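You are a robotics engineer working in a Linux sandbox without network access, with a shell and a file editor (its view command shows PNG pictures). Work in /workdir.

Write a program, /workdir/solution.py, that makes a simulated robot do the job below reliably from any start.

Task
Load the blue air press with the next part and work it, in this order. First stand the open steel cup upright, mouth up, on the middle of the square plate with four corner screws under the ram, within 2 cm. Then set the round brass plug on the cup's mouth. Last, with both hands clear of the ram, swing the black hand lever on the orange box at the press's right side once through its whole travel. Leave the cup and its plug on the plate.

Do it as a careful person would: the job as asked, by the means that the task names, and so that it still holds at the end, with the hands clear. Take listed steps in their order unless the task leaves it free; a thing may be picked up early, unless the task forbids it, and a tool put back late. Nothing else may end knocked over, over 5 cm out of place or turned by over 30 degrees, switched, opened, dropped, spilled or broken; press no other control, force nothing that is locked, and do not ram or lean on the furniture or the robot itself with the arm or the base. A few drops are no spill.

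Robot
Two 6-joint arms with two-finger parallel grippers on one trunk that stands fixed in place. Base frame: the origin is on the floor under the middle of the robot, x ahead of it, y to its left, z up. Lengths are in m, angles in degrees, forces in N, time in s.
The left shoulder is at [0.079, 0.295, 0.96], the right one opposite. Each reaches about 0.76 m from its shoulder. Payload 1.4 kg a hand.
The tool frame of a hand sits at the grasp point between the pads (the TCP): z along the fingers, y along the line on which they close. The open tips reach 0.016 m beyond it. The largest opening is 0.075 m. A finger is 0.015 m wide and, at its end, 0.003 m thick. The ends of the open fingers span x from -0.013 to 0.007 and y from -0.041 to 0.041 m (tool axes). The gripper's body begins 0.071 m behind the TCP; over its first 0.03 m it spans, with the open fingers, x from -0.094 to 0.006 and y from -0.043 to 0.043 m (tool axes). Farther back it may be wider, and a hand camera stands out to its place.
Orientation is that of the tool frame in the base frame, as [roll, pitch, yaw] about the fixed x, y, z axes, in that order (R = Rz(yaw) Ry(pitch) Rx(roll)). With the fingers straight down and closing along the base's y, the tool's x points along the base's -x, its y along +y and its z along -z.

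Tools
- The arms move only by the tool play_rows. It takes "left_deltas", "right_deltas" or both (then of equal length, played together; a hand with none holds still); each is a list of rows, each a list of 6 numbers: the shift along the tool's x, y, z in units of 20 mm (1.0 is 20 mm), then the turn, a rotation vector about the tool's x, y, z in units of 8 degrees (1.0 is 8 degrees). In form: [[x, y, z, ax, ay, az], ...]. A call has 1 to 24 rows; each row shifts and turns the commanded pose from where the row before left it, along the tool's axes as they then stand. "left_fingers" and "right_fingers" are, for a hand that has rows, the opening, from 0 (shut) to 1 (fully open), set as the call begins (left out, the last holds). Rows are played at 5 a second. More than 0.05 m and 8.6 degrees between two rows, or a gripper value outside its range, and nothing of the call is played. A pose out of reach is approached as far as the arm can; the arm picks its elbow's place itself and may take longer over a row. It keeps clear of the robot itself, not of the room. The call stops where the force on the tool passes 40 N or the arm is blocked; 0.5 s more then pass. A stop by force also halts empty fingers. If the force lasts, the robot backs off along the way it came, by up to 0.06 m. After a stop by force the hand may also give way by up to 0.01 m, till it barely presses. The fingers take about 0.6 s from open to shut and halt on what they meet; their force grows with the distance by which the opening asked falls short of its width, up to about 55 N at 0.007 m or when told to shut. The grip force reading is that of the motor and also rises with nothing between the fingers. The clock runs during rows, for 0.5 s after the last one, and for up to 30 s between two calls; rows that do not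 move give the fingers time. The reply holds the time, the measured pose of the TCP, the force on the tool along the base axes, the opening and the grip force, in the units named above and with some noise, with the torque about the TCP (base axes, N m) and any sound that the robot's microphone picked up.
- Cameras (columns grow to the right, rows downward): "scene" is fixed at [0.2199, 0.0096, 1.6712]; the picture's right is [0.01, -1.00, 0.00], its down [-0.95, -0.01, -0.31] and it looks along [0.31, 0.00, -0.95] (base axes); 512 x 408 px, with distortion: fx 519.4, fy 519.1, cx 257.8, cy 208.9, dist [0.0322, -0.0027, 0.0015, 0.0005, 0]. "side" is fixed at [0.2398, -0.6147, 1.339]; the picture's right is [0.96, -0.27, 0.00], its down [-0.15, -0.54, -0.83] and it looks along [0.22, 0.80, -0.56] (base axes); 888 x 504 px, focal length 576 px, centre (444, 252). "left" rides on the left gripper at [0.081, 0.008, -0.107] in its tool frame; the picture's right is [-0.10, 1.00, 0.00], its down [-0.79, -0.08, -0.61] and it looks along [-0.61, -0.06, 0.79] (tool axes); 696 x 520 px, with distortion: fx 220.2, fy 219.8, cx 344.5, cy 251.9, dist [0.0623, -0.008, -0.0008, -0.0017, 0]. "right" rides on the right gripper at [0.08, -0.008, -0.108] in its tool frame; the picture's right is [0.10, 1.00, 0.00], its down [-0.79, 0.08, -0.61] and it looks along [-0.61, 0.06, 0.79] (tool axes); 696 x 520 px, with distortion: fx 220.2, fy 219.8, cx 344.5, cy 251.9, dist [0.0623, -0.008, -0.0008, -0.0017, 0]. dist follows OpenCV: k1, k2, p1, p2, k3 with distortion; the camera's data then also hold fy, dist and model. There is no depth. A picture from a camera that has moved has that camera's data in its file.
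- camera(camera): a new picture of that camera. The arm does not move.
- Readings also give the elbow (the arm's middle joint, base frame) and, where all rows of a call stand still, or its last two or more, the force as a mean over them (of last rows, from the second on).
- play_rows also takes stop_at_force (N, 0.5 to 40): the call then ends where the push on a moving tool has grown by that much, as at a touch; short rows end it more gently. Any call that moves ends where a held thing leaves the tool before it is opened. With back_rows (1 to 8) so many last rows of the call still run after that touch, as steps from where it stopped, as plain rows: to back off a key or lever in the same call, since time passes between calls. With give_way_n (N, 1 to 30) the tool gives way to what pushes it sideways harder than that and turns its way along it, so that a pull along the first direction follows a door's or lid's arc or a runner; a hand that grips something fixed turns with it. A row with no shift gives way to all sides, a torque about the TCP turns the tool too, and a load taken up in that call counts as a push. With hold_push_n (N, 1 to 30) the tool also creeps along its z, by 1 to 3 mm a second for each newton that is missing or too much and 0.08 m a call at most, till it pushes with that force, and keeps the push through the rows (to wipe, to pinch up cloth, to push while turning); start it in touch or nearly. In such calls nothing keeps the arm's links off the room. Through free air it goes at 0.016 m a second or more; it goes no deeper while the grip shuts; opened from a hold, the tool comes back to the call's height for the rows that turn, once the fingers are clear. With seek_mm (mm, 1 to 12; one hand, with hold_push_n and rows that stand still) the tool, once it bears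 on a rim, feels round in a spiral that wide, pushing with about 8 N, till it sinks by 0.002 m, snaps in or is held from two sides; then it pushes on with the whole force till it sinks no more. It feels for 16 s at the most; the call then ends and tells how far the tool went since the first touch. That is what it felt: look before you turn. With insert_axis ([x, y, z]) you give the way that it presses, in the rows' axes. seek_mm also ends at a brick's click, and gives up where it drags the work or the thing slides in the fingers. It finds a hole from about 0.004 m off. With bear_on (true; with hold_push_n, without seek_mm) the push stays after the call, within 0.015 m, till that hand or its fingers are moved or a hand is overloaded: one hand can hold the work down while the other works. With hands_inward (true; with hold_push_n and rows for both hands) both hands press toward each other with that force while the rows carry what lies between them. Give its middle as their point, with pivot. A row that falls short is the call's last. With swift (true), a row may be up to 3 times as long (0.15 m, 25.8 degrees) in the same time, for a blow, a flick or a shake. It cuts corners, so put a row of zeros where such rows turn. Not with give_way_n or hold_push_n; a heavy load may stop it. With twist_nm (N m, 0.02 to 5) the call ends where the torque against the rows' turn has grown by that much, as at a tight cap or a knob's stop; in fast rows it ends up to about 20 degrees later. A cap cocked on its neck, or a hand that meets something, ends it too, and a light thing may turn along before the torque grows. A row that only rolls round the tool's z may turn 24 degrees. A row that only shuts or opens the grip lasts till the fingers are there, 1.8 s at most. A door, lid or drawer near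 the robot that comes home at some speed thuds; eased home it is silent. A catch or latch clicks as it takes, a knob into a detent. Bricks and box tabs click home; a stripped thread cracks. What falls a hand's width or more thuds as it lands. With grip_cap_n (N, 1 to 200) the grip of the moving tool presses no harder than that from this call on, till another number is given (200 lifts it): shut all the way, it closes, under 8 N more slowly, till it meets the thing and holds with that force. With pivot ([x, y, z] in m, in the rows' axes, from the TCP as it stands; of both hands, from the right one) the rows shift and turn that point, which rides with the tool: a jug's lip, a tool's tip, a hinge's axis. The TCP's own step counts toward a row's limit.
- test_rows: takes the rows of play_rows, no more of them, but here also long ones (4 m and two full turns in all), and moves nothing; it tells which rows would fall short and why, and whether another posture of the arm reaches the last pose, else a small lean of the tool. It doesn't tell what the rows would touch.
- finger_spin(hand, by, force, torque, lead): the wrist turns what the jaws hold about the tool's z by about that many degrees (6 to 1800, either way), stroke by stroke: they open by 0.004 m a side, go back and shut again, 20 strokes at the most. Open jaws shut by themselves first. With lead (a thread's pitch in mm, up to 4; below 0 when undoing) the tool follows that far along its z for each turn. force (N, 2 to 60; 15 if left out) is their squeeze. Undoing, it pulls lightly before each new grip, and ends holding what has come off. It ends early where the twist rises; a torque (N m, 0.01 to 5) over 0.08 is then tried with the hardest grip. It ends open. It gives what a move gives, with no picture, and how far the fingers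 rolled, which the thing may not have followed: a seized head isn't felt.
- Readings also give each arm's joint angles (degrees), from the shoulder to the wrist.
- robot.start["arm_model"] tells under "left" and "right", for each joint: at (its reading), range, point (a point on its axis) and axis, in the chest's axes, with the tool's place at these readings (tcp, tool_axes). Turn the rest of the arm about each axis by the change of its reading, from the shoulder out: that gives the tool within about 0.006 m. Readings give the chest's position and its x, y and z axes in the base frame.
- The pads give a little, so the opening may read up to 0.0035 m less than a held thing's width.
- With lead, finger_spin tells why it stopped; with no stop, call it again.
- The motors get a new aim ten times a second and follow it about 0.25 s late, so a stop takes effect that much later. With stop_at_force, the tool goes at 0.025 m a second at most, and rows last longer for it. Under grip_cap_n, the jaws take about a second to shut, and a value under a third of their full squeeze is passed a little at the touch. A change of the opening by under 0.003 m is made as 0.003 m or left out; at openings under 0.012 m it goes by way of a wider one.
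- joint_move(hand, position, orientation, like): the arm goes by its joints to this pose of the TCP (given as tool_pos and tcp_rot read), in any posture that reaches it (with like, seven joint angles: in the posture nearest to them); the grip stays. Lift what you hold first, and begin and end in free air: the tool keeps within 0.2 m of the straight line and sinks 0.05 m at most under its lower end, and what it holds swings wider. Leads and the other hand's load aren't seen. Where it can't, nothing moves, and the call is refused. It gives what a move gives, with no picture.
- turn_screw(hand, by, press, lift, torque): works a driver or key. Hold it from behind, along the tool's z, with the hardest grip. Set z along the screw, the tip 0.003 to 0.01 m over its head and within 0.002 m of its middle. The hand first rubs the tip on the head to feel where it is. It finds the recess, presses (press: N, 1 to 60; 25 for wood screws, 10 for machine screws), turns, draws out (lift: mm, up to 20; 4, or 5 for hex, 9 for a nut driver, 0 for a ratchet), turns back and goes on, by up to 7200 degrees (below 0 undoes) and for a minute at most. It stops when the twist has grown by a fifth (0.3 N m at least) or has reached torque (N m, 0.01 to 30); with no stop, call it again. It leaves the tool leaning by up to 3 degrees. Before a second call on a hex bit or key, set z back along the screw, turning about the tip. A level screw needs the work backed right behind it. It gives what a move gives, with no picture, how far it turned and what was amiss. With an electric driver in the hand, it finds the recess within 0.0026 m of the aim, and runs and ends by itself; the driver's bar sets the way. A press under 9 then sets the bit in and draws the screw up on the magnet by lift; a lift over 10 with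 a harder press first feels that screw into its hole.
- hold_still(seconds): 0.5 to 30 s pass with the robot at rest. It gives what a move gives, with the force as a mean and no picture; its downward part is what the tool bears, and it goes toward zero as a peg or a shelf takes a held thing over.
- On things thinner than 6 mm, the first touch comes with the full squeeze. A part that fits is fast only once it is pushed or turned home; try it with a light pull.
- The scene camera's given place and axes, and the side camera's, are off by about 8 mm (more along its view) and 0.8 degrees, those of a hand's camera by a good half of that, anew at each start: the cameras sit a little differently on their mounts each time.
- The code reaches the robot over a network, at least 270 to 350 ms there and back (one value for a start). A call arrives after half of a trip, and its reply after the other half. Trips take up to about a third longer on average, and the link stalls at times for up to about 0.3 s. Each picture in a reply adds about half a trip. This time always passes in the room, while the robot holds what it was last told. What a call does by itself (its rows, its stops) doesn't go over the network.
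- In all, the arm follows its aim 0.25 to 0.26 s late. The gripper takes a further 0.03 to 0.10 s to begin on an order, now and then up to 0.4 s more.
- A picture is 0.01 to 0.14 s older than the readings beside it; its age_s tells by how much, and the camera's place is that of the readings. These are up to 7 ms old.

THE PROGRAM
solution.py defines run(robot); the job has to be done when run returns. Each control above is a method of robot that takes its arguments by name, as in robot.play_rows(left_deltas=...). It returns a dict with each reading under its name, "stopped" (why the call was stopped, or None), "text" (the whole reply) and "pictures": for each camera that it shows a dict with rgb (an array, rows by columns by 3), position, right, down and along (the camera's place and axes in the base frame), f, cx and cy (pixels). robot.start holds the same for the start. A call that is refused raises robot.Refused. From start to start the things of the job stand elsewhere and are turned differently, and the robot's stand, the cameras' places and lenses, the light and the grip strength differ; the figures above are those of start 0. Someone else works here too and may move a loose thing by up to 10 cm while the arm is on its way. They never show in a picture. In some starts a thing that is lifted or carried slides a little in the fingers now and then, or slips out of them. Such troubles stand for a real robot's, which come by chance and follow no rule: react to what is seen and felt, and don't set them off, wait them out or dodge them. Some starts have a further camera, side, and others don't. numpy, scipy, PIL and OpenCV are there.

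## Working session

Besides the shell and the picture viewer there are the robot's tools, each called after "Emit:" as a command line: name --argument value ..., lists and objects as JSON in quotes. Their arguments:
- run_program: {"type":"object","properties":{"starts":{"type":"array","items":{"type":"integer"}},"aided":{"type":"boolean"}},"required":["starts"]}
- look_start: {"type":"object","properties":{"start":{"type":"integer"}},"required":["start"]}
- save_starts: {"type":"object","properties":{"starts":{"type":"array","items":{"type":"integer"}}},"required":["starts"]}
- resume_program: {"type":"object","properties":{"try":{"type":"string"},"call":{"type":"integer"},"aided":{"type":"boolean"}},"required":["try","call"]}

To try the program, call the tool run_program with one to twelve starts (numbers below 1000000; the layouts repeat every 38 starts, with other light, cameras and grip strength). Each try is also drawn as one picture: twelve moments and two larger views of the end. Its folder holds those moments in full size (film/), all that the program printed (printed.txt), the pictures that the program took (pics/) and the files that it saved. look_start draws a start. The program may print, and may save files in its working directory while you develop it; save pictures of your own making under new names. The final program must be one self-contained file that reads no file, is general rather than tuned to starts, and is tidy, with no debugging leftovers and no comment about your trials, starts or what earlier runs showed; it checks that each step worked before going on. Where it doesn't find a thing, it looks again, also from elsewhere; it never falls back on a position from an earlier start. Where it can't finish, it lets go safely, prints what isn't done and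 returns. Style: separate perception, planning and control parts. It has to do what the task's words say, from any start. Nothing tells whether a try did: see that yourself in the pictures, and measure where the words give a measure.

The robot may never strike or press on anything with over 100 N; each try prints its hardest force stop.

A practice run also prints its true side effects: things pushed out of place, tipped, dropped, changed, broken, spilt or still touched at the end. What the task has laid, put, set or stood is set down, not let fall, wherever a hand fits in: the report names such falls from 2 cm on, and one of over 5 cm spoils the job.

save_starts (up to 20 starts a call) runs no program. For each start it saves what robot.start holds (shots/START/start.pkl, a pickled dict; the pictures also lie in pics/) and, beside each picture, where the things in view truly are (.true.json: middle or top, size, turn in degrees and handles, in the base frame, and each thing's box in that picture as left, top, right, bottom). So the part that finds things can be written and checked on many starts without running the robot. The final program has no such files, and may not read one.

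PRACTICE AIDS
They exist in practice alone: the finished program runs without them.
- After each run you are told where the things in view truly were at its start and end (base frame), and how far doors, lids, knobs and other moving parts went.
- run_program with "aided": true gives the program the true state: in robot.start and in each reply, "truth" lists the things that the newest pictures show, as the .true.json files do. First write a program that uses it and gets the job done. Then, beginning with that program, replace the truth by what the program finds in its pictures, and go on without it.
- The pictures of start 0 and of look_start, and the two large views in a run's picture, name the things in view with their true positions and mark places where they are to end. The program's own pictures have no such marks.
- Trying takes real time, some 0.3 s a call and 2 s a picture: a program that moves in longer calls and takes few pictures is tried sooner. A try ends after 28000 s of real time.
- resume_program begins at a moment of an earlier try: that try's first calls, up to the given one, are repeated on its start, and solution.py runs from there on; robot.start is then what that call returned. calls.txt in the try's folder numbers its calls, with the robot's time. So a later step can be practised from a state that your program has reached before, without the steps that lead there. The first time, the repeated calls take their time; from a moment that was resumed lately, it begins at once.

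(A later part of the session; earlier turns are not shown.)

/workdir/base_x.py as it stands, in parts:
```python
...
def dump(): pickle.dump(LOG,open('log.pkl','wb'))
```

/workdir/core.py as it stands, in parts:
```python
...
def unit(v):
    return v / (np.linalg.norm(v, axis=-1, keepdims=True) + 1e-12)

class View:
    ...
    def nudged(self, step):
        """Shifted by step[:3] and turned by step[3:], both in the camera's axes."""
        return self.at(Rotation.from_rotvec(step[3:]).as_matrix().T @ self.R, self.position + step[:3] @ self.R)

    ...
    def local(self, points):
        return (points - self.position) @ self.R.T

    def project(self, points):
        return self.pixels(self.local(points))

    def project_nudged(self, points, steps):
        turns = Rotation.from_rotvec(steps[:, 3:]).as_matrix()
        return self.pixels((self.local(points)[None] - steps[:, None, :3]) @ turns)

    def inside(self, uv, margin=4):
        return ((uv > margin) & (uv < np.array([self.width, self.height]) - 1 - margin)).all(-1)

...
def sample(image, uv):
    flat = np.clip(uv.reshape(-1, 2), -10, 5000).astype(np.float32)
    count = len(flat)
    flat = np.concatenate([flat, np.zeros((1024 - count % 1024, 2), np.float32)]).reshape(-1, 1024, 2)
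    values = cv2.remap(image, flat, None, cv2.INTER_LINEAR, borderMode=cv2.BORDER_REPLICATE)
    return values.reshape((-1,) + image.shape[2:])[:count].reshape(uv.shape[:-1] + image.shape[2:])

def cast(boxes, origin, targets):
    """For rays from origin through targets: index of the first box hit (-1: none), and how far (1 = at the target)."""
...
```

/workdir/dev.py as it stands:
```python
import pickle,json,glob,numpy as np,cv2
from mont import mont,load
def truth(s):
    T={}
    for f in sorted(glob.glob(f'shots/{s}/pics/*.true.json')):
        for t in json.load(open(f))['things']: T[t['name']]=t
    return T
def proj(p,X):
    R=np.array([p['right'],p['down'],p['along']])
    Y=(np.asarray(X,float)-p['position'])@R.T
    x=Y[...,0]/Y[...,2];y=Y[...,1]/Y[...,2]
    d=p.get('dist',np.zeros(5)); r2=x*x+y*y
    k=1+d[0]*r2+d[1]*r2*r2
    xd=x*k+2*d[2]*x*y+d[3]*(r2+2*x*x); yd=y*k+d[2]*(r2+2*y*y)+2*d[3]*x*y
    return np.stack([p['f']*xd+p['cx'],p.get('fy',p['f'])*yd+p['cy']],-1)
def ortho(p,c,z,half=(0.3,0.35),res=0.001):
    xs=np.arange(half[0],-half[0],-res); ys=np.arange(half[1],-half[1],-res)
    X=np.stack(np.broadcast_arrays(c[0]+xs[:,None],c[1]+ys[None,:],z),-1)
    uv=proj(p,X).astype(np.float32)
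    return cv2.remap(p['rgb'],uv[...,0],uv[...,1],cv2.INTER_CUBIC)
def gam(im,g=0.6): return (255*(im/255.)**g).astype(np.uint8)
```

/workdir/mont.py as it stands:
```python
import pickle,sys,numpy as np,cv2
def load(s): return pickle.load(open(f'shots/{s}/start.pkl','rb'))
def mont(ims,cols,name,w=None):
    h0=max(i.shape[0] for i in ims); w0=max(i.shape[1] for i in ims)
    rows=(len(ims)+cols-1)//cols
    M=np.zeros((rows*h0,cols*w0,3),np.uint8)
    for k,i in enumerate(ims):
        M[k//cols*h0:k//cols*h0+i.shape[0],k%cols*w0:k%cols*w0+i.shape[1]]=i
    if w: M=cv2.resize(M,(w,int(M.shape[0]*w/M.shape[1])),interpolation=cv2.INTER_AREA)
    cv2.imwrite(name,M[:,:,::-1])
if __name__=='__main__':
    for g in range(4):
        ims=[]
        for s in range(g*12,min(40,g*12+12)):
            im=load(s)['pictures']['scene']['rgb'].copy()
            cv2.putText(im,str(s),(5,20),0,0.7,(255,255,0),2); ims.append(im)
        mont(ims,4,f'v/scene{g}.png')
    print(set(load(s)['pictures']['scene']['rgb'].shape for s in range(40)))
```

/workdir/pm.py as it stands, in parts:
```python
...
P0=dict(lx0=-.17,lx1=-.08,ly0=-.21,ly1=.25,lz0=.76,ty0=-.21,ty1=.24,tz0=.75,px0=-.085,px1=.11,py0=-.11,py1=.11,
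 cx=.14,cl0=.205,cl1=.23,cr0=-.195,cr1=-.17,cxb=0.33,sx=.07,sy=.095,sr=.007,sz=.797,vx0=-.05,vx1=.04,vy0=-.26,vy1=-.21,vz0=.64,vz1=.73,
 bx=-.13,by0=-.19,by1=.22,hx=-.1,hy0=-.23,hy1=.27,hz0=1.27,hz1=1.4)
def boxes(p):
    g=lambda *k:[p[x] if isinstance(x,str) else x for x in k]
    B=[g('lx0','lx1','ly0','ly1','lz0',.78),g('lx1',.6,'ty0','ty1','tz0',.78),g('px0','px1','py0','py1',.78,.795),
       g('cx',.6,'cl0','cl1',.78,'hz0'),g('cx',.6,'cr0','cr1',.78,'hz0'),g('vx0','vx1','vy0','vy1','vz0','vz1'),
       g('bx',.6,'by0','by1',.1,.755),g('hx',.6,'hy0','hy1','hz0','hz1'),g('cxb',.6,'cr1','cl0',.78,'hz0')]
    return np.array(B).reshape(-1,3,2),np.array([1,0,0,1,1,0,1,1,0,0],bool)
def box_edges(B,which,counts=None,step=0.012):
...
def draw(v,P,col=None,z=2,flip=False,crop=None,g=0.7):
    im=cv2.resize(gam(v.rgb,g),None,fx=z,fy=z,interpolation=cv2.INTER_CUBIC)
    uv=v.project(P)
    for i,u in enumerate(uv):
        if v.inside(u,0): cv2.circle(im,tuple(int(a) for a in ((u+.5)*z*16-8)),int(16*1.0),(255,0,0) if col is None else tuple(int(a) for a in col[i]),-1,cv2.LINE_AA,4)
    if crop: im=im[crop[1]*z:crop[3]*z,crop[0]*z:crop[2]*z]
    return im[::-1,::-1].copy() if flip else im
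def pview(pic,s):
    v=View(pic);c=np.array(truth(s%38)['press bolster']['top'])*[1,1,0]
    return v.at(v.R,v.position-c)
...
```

View /workdir/v/a.png

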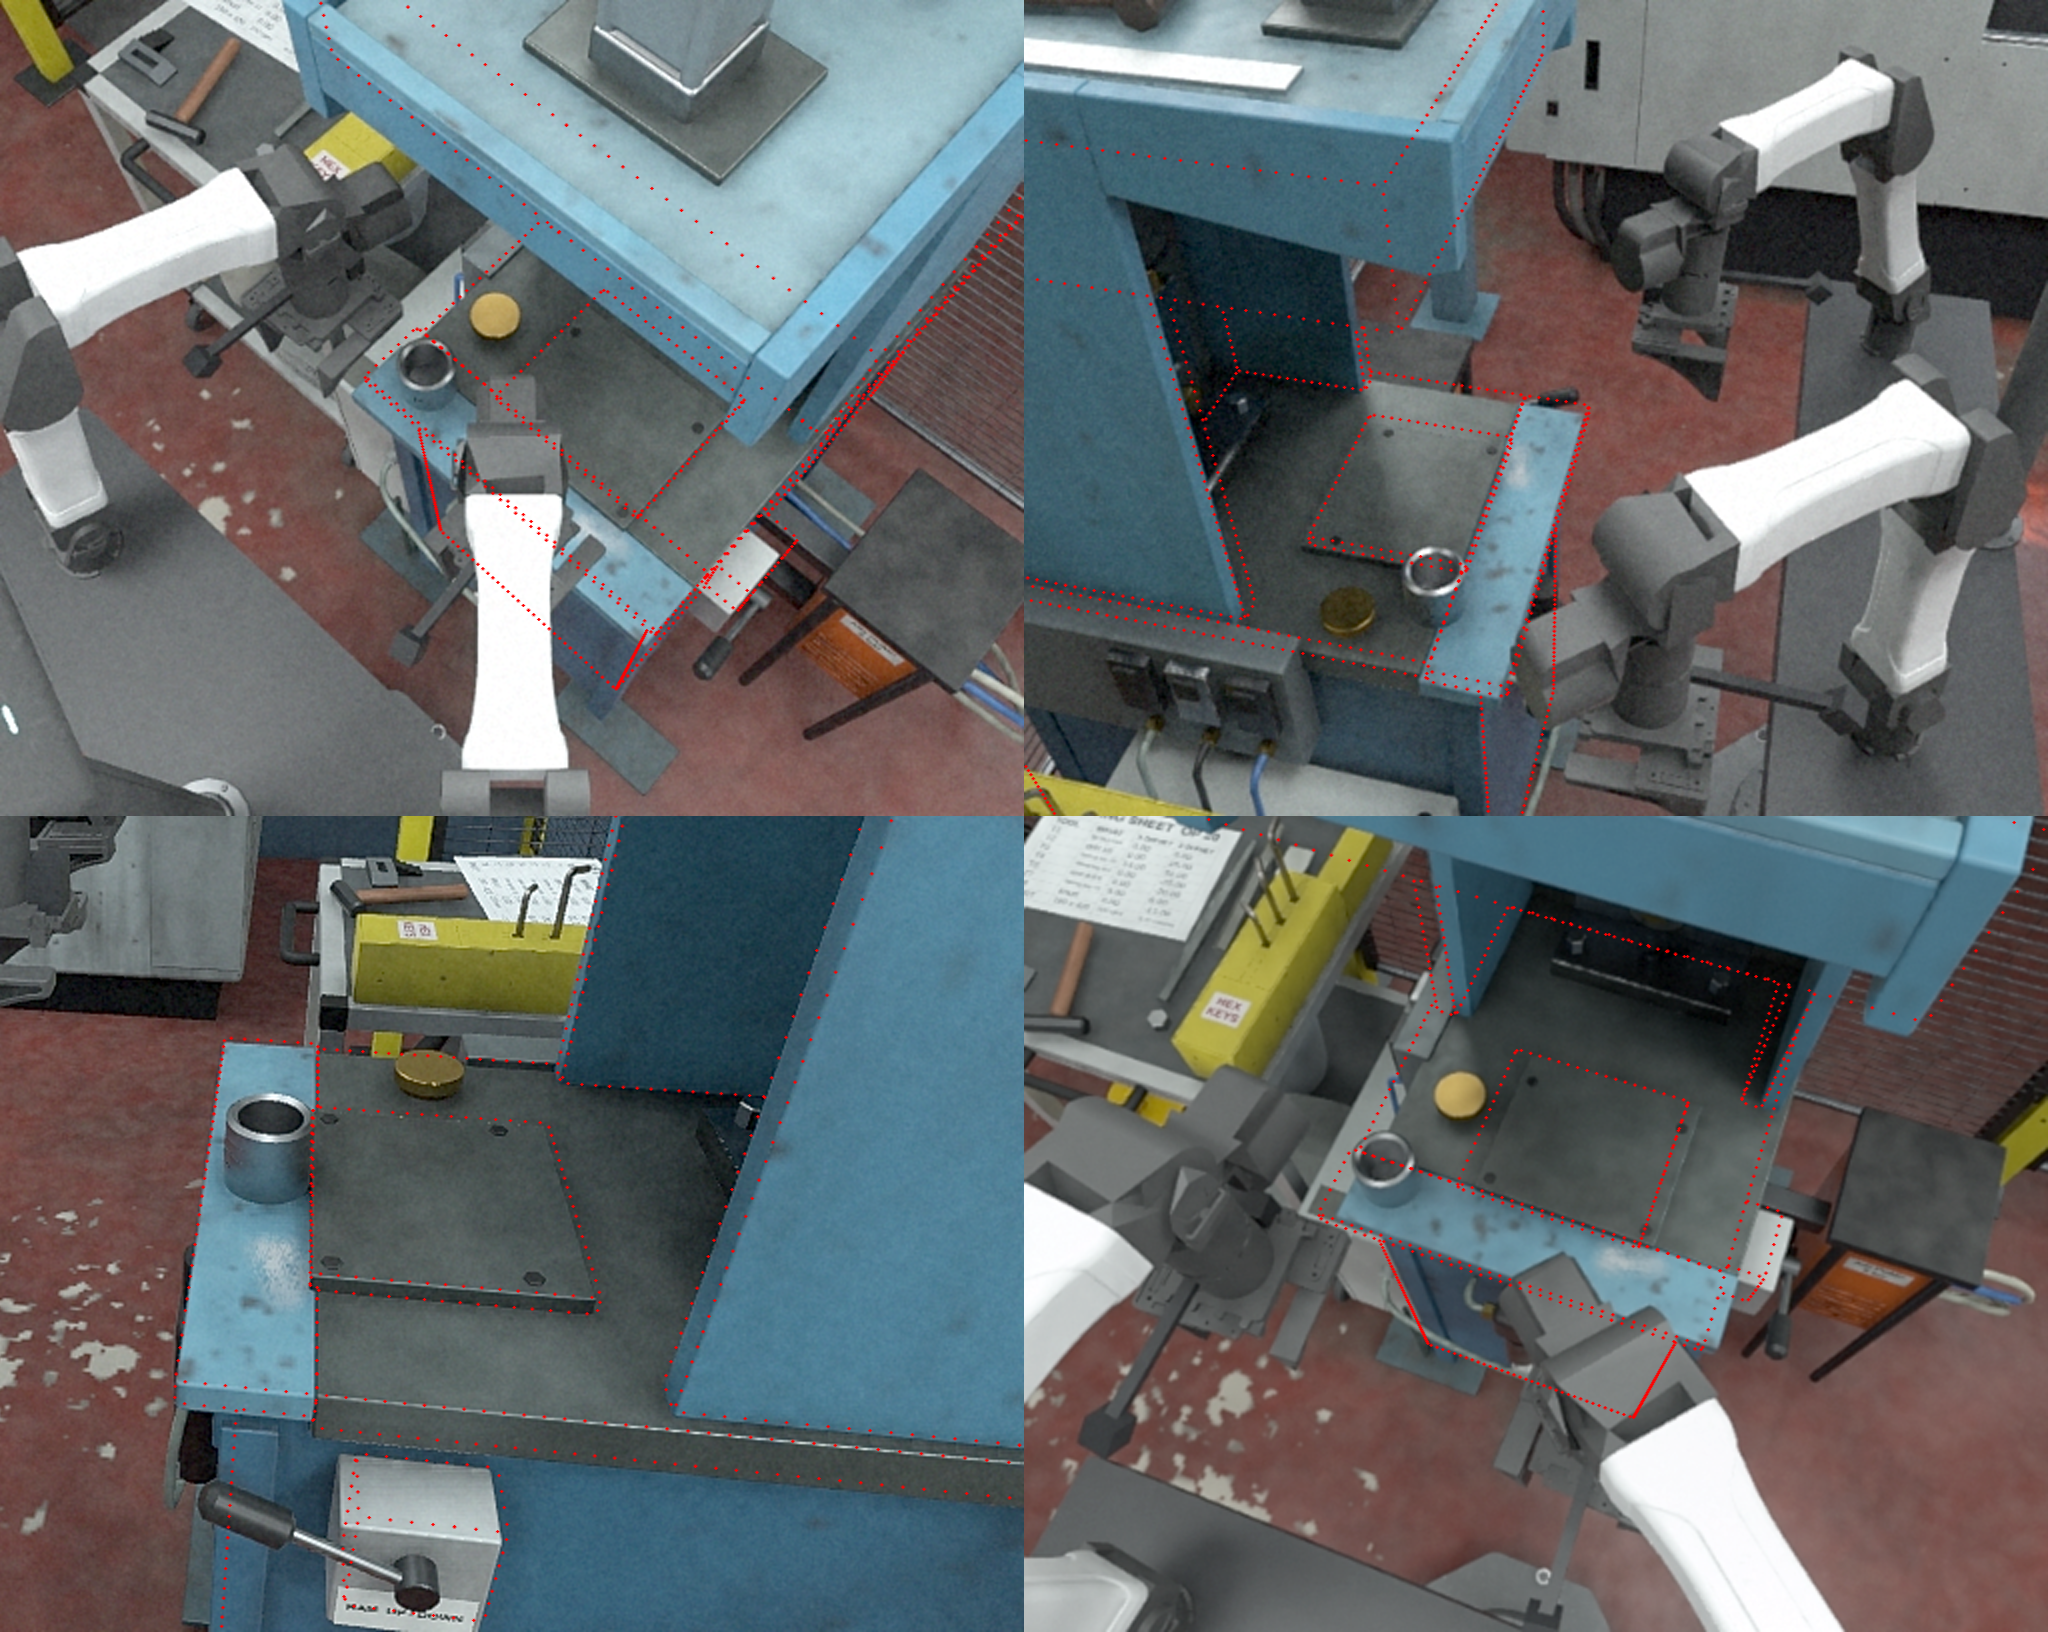

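```bash
cd /workdir; cat >> core.py <<'E'

class Outline:
    """Points on a model's edges. side tells on which side of an edge's picture blue paint lies (0: any contrast)."""
    def __init__(self, points, tangents, side=None):
        self.points, self.tangents = points, tangents
        self.side = np.zeros(len(points)) if side is None else side

    def pick(self, keep):
        return Outline(self.points[keep], self.tangents[keep], self.side[keep])

def contrast(view, uv, normals, side, reach):
    """How much of an edge lies within reach pixels of uv (0 to 1; below 0 with the blue on the wrong side)."""
    step = sample(view.log, uv + reach * normals) - sample(view.log, uv - reach * normals)
    painted = np.clip(side * (step[..., 2] - step[..., 0]) / 0.35, -0.5, 1)
    plain = 0.5 * np.minimum(np.abs(step).mean(-1) / 0.3, 1)
    return np.where(side != 0, painted, plain) * view.inside(uv)

def search(view, outline_of, spread, reaches, tries=1500):
    """Coarse fit of the camera's pose: random tries around the best so far, in shrinking steps."""
    random = np.random.default_rng(0)
    spread = np.array(spread, float)
    for reach in reaches:
        outline = outline_of(view)
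        if len(outline.points) < 10:
            break
        normals = view.normals(outline.points, outline.tangents)
        steps = random.normal(size=(tries, 6)) * spread
        steps[0] = 0
        uv = view.project_nudged(outline.points, steps)
        scores = contrast(view, uv, normals, outline.side, reach).mean(1)
        best = steps[np.argsort(-scores)[:max(1, tries // 150)]]
        view = view.nudged(best.mean(0))
        spread = 0.5 * spread + 0.25 * best.std(0)
    return view

def match(view, outline, reach):
    """The nearest strong edge across each outline point: its place, normal and weight."""
    uv = view.project(outline.points)
    normals = view.normals(outline.points, outline.tangents)
    along = normals[:, ::-1] * [1, -1]
    offsets = np.arange(-reach - 2, reach + 2.01, 0.5)
    grid = uv[:, None] + offsets[None, :, None] * normals[:, None]
    colour = view.rgb.astype(np.float32)
    profile = np.mean([sample(colour, grid + k * along[:, None]) for k in (-1.5, -0.5, 0.5, 1.5)], axis=0)
    slope = (profile[:, 6:-2] + profile[:, 5:-3] - profile[:, 3:-5] - profile[:, 2:-6]) / 2
    strength = np.linalg.norm(slope, axis=2) / (profile.mean(axis=(1, 2))[:, None] + 25)
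    logs = np.log(profile + 12)
    bluer = logs[:, 8:, 2] - logs[:, 8:, 0] - logs[:, :-8, 2] + logs[:, :-8, 0]
    side = outline.side[:, None]
    gate = np.where(side != 0, np.clip(side * bluer / 0.15, 0, 1), 1)
    offsets = offsets[4:-4]
    peak = np.zeros_like(strength, bool)
    peak[:, 1:-1] = (strength[:, 1:-1] >= strength[:, :-2]) & (strength[:, 1:-1] > strength[:, 2:])
    merit = peak * gate * np.sqrt(strength) * np.exp(-0.5 * (offsets / reach) ** 2)
    best = np.clip(merit.argmax(1), 1, len(offsets) - 2)
    rows = np.arange(len(uv))
    before, here, after = (strength[rows, best + k] for k in (-1, 0, 1))
    shift = offsets[best] + 0.5 * np.clip(0.5 * (before - after) / (before - 2 * here + after - 1e-9), -1, 1)
    weight = np.clip((here * gate[rows, best] - 0.05) / 0.15, 0, 1) * peak[rows, best] * view.inside(uv)
    return uv + shift[:, None] * normals, normals, weight

def solve(misses, weight, prior, start, scale):
    """Robust Gauss-Newton on misses(x) in pixels, with x held near 0 by the standard deviations prior."""
    x = np.array(start, float)
    for _ in range(4):
        miss = misses(x)
        jacobian = np.stack([(misses(x + 1e-5 * e) - miss) / 1e-5 for e in np.eye(len(x))], 1)
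        w = weight / (1 + (miss / scale) ** 2) ** 2
        normal = jacobian.T @ (jacobian * w[:, None]) + np.diag(1 / np.square(prior))
        x -= np.linalg.solve(normal, jacobian.T @ (w * miss) + x / np.square(prior))
    return x, float((weight * (np.abs(misses(x)) < 1.0)).sum() / max(len(weight), 1))

def refine(view, outline_of, prior, reaches):
    """Fine fit of the camera's pose; also gives the share of the outline that lies on edges."""
    step, share = np.zeros(6), 0.0
    for reach in reaches:
        current = view.nudged(step)
        outline = outline_of(current)
        if len(outline.points) < 10:
            return current, 0.0
        places, normals, weight = match(current, outline, reach)
        step, share = solve(lambda x: ((view.nudged(x).project(outline.points) - places) * normals).sum(1),
                            weight, prior, step, max(0.6 * reach, 1.0))
    return view.nudged(step), share
E
cat > ba.py <<'E'
from pm import *
import sys,time,json,os
from scipy.optimize import least_squares
from scipy.sparse import lil_matrix
np.set_printoptions(precision=4,suppress=True,linewidth=200)
P0.update(hz0=1.3,hz1=1.42,hx=-.11,vx0=-.055,vx1=.035,cxb=.36)
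if os.path.exists('press.json'): P0.update(json.load(open('press.json')))
_,_,_,CN=box_edges(boxes(P0)[0],range(6))
def model(p):
    B,bl=boxes(p);P,T,I,_=box_edges(B,range(6),CN)
    a=np.arange(8)*np.pi/4;ring=np.stack([np.cos(a),np.sin(a),0*a],1)
    S=np.concatenate([np.array([i*p['sx'],j*p['sy'],p['sz']])+p['sr']*ring for i in(-1,1) for j in(-1,1)])
    return B,bl,np.r_[P,S],np.r_[T,np.tile(np.cross([0,0,1],ring),(4,1))],np.r_[I,[999]*32]
M=model(P0)
def outl(v,hand=False,idx=False,only=False):
    B,bl,P,T,I=M
    _,t=cast(B,v.position,P);uv=v.project(P)
    ok=(t>1-0.001/np.linalg.norm(P-v.position,axis=1))&v.inside(uv)&(P[:,0]<0.3)&(P[:,2]<1.1)&(v.local(P)[:,2]>0.04)
    if hand: ok&=~((uv[:,1]>215)&(np.abs(uv[:,0]-345)<60+(uv[:,1]-215)*1.4)&(np.abs(uv[:,0]-345)<220))
    n=v.normals(P,T);d=np.linalg.norm(P-v.position,axis=1)[:,None]
    off=unit(np.cross(P-v.position,T));off*=np.sign(((v.project(P+1e-4*off)-uv)*n).sum(1))[:,None]
    a,_=cast(B,v.position,P+off*d*1.0/v.focal[0]);b,_=cast(B,v.position,P-off*d*1.0/v.focal[0])
    side=bl[a]*1.0-bl[b]
    if only: ok&=side!=0
    o=Outline(P,T,side).pick(ok)
    return (o,np.where(ok)[0]) if idx else o
if __name__=='__main__':
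    V=[]
    t0=time.time()
    for s in range(40):
        for c in ['scene','side']:
            v0=pview(load(s)['pictures'][c],s)
            v=search(v0,lambda w:outl(w,only=True),[.008,.008,.02,.005,.005,.01],[8,5,3,2],600)
            v,sh=refine(v,outl,[.02,.02,.03,.03,.03,.03],[3,2,2])
            V.append((s,c,v0,v,sh,False))
    L=pickle.load(open('runs/003_start0/log.pkl','rb'))
    for tag,c,r in L:
        if c in('left','right'):
            v0=pview(r['pictures'][c],0)
            v=search(v0,lambda w:outl(w,True,only=True),[.006,.006,.012,.04,.04,.04],[14,10,7,5,3,2])
            v,sh=refine(v,lambda w:outl(w,True),[.02,.02,.03,.03,.03,.03],[5,3,2,2])
            V.append((tag,c,v0,v,sh,True))
            print(tag,c,round(sh,2),v0.R@(v.position-v0.position),np.degrees(Rotation.from_matrix(v0.R@v.R.T).as_rotvec()).round(1))
    print(time.time()-t0,np.array([x[4] for x in V[:80]]).round(2))
    mont([draw(x[3],outl(x[3],True).points,z=1,flip=True) for x in V[80:89]],3,'v/a.png')
    keys='lx0 lx1 ly0 ly1 lz0 ty0 ty1 tz0 px0 px1 py0 py1 cx cl0 cl1 cr0 cr1 sx sy sr sz vx0 vx1 vy0 vy1 vz0 vz1'.split()
    V=[x for x in V if x[4]>0.25]
    cur=[x[3] for x in V];p=dict(P0)
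    for it in range(4):
        M=model(p);H=np.eye(len(keys))/0.01**2*.1;g=np.zeros(len(keys))
        dP=[(model({**p,k:p[k]+1e-4})[2]-M[2])/1e-4 for k in keys]
        for i,x in enumerate(V):
            v,sh=refine(cur[i],lambda w:outl(w,x[5]),[.02,.02,.03,.03,.03,.03],[2.5,2]);cur[i]=v
            o,idx=outl(v,x[5],True);pl,n,w=match(v,o,3 if it<2 else 2)
            f=lambda vv,P:((vv.project(P)-pl)*n).sum(1)
            r=f(v,o.points);w=w/(1+(r/1.2)**2)**2*(3 if x[5] else 1)
            Jc=np.stack([(f(v.nudged(1e-5*e),o.points)-r)/1e-5 for e in np.eye(6)],1)
            Jp=np.stack([(f(v,o.points+1e-5*d[idx])-r)/1e-5 for d in dP],1)
            e=np.r_[v.R@(v.position-x[2].position),Rotation.from_matrix(x[2].R@v.R.T).as_rotvec()]
            sg=np.array([.006,.006,.015,.008,.008,.008] if not x[5] else [.02,.02,.03,.1,.1,.1])
            A=Jc.T@(Jc*w[:,None])+np.diag(1/sg**2);bc=Jc.T@(w*r)+e/sg**2;C=Jp.T@(Jc*w[:,None])
            H+=Jp.T@(Jp*w[:,None])-C@np.linalg.solve(A,C.T);g+=Jp.T@(w*r)-C@np.linalg.solve(A,bc)
        d=-np.linalg.solve(H,g)
        for k,dd in zip(keys,d):p[k]+=dd
        print({k:round(float(p[k]),4) for k in keys})
    json.dump(p,open('press.json','w'))
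    E=np.array([np.r_[x[2].R@(v.position-x[2].position),np.degrees(Rotation.from_matrix(x[2].R@v.R.T).as_rotvec())] for x,v in zip(V,cur) if not x[5]])
    print(E.mean(0),E.std(0),np.abs(E).max(0))
E
python3 ba.py
```

```text
park right 0.73 [ 0.0022 -0.0058  0.0194] [-2.1  0.6 -1.3]
survey left 0.64 [ 0.0024  0.0041 -0.0072] [ 4.2  1.8 -0. ]
pre1 left 0.6 [ 0.0078  0.0011 -0.0064] [ 3.8  1.4 -0.2]
pre2 left 0.6 [ 0.0103  0.0021 -0.005 ] [ 4.   1.2 -0.4]
pre3 left 0.7 [ 0.0145 -0.001  -0.0028] [ 3.5  0.9 -0.1]
pl left 0.53 [ 0.0069  0.0045 -0.0076] [ 5.   1.6 -0.6]
plug left 0.42 [ 0.0051 -0.0088 -0.0037] [ 3.6  0.9 -1. ]
plug2 left 0.58 [-0.0009  0.0066 -0.0067] [ 4.7  1.5 -0.1]
shut left 0.6 [-0.0019  0.0059 -0.006 ] [ 4.6  1.6 -0.1]
lev right 0.27 [0.0103 0.0032 0.0292] [-1.9 -1.  -4.2]
lev2 right 0.38 [ 0.0004 -0.0208 -0.0085] [-1.6 -0.9 -1. ]
14.577633619308472 [0.6  0.64 0.78 0.74 0.71 0.74 0.68 0.83 0.75 0.82 0.57 0.66 0.6  0.7  0.65 0.81 0.69 0.73 0.72 0.61 0.65 0.69 0.61 0.7  0.64 0.64 0.64 0.74 0.63 0.71 0.67 0.71 0.66 0.73 0.62 0.62 0.7  0.59 0.61
 0.72 0.63 0.74 0.56 0.6  0.7  0.75 0.68 0.68 0.65 0.74 0.67 0.73 0.62 0.7  0.71 0.8  0.48 0.68 0.71 0.78 0.57 0.62 0.68 0.65 0.42 0.68 0.45 0.64 0.54 0.74 0.54 0.71 0.57 0.74 0.68 0.71 0.58 0.74
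 0.66 0.69]
{'lx0': -0.1699, 'lx1': -0.0808, 'ly0': -0.2101, 'ly1': 0.2502, 'lz0': 0.7589, 'ty0': -0.2101, 'ty1': 0.2399, 'tz0': 0.7453, 'px0': -0.085, 'px1': 0.1095, 'py0': -0.1097, 'py1': 0.1097, 'cx': 0.1407, 'cl0': 0.2059, 'cl1': 0.23, 'cr0': -0.1974, 'cr1': -0.173, 'sx': 0.0703, 'sy': 0.0951, 'sr': 0.0071, 'sz': 0.7969, 'vx0': -0.0558, 'vx1': 0.0364, 'vy0': -0.2602, 'vy1': -0.2085, 'vz0': 0.638, 'vz1': 0.7279}
{'lx0': -0.17, 'lx1': -0.0812, 'ly0': -0.2103, 'ly1': 0.2503, 'lz0': 0.7584, 'ty0': -0.2103, 'ty1': 0.2399, 'tz0': 0.743, 'px0': -0.085, 'px1': 0.1092, 'py0': -0.1097, 'py1': 0.1095, 'cx': 0.141, 'cl0': 0.2062, 'cl1': 0.2303, 'cr0': -0.1986, 'cr1': -0.1746, 'sx': 0.0703, 'sy': 0.0952, 'sr': 0.0072, 'sz': 0.7968, 'vx0': -0.0564, 'vx1': 0.0373, 'vy0': -0.2605, 'vy1': -0.2068, 'vz0': 0.6362, 'vz1': 0.726}
{'lx0': -0.17, 'lx1': -0.0813, 'ly0': -0.2102, 'ly1': 0.2502, 'lz0': 0.7581, 'ty0': -0.2103, 'ty1': 0.2398, 'tz0': 0.7423, 'px0': -0.0848, 'px1': 0.1091, 'py0': -0.1096, 'py1': 0.1095, 'cx': 0.1411, 'cl0': 0.2063, 'cl1': 0.2303, 'cr0': -0.1989, 'cr1': -0.1751, 'sx': 0.0703, 'sy': 0.0952, 'sr': 0.0072, 'sz': 0.7968, 'vx0': -0.0567, 'vx1': 0.0379, 'vy0': -0.2603, 'vy1': -0.2055, 'vz0': 0.6348, 'vz1': 0.7248}
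{'lx0': -0.1701, 'lx1': -0.0813, 'ly0': -0.2102, 'ly1': 0.2502, 'lz0': 0.7579, 'ty0': -0.2103, 'ty1': 0.2398, 'tz0': 0.742, 'px0': -0.0848, 'px1': 0.1091, 'py0': -0.1096, 'py1': 0.1095, 'cx': 0.1413, 'cl0': 0.2063, 'cl1': 0.2304, 'cr0': -0.1991, 'cr1': -0.1754, 'sx': 0.0703, 'sy': 0.0952, 'sr': 0.0072, 'sz': 0.7968, 'vx0': -0.057, 'vx1': 0.0385, 'vy0': -0.2602, 'vy1': -0.2045, 'vz0': 0.6339, 'vz1': 0.7235}
[ 0.0015 -0.0049 -0.0058 -0.2362 -0.0743  0.0033] [0.0107 0.0132 0.0112 0.8123 0.6648 0.3454] [0.0587 0.0752 0.0606 4.9709 3.405  1.0612]
```

View /workdir/v/a.png

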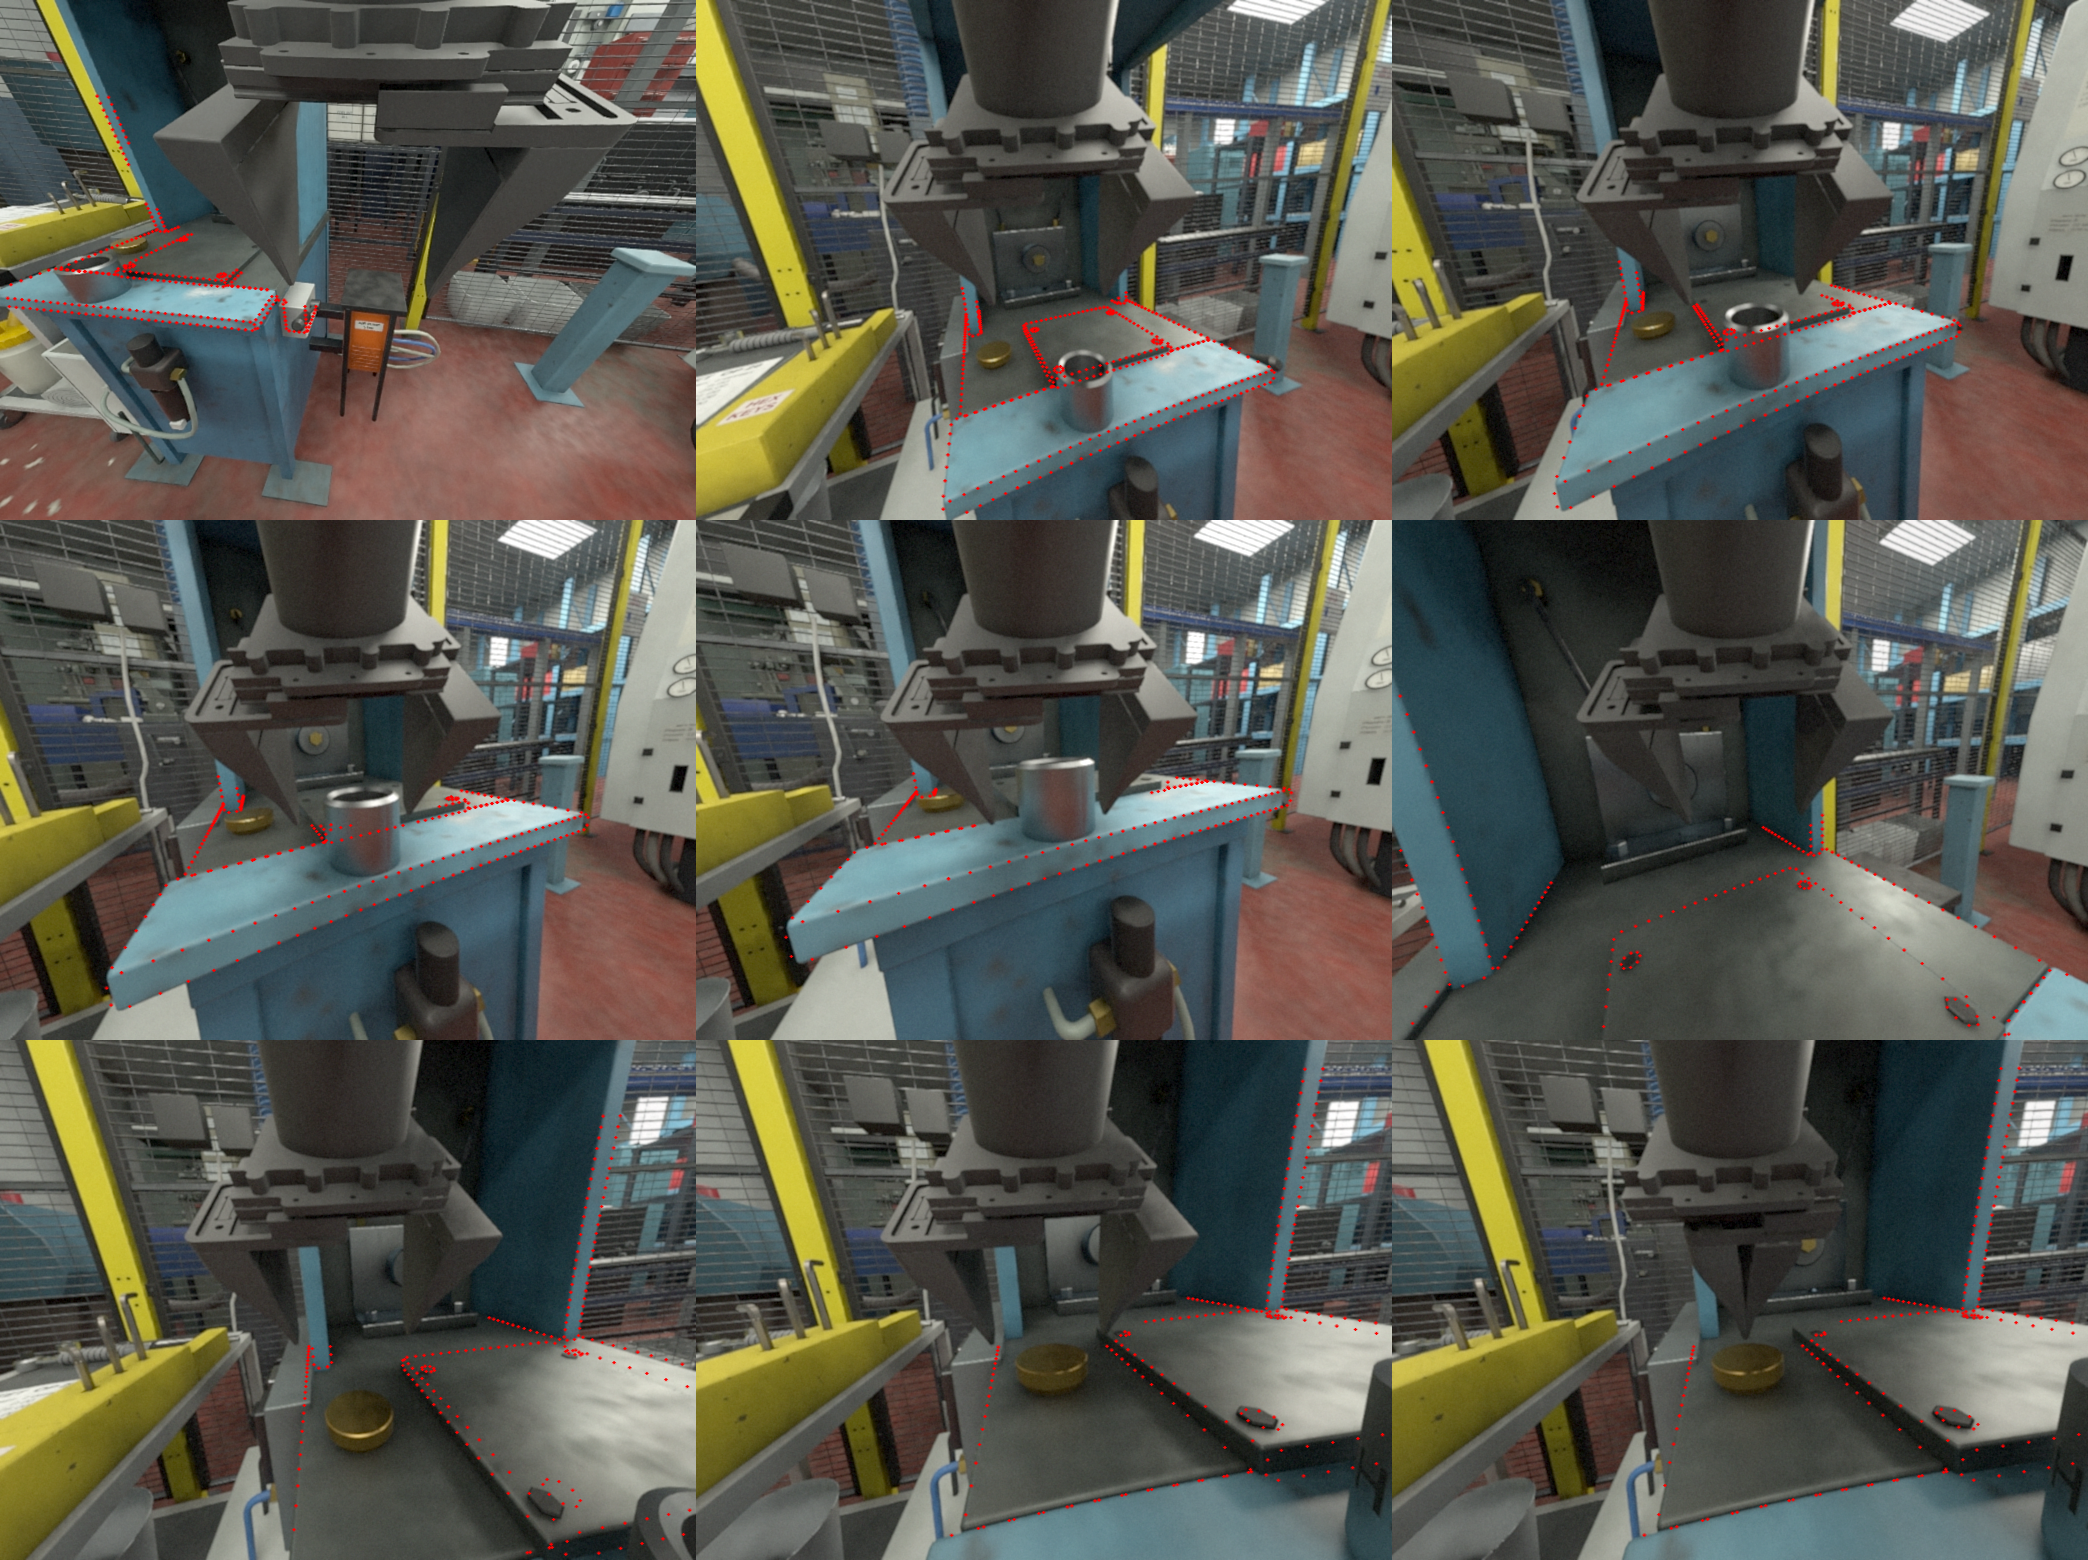

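```bash
cd /workdir; python3 -c "
from dev import *
L=pickle.load(open('runs/003_start0/log.pkl','rb'))
ims=[r['pictures'][c]['rgb'] for t,c,r in L if c=='left' and t!='shut']+[load(0)['pictures']['left']['rgb']]
m=np.mean(ims,0)
c=np.clip(m[200:480,170:540]*2.0,0,255).astype(np.uint8)
z=5
c=cv2.resize(c,None,fx=z,fy=z,interpolation=cv2.INTER_CUBIC)
for x in range(180,540,20):
    c[::6,int((x-170+.5)*z)]=(255,255,0);cv2.putText(c,str(x),(int((x-170)*z),15),0,0.5,(255,255,0),1)
for y in range(220,480,20):
    c[int((y-200+.5)*z),::6]=(255,255,0);cv2.putText(c,str(y),(0,int((y-200)*z)),0,0.5,(255,255,0),1)
cv2.imwrite('v/a.png',c[:,:,::-1])
"
```

```text
(no output)
```

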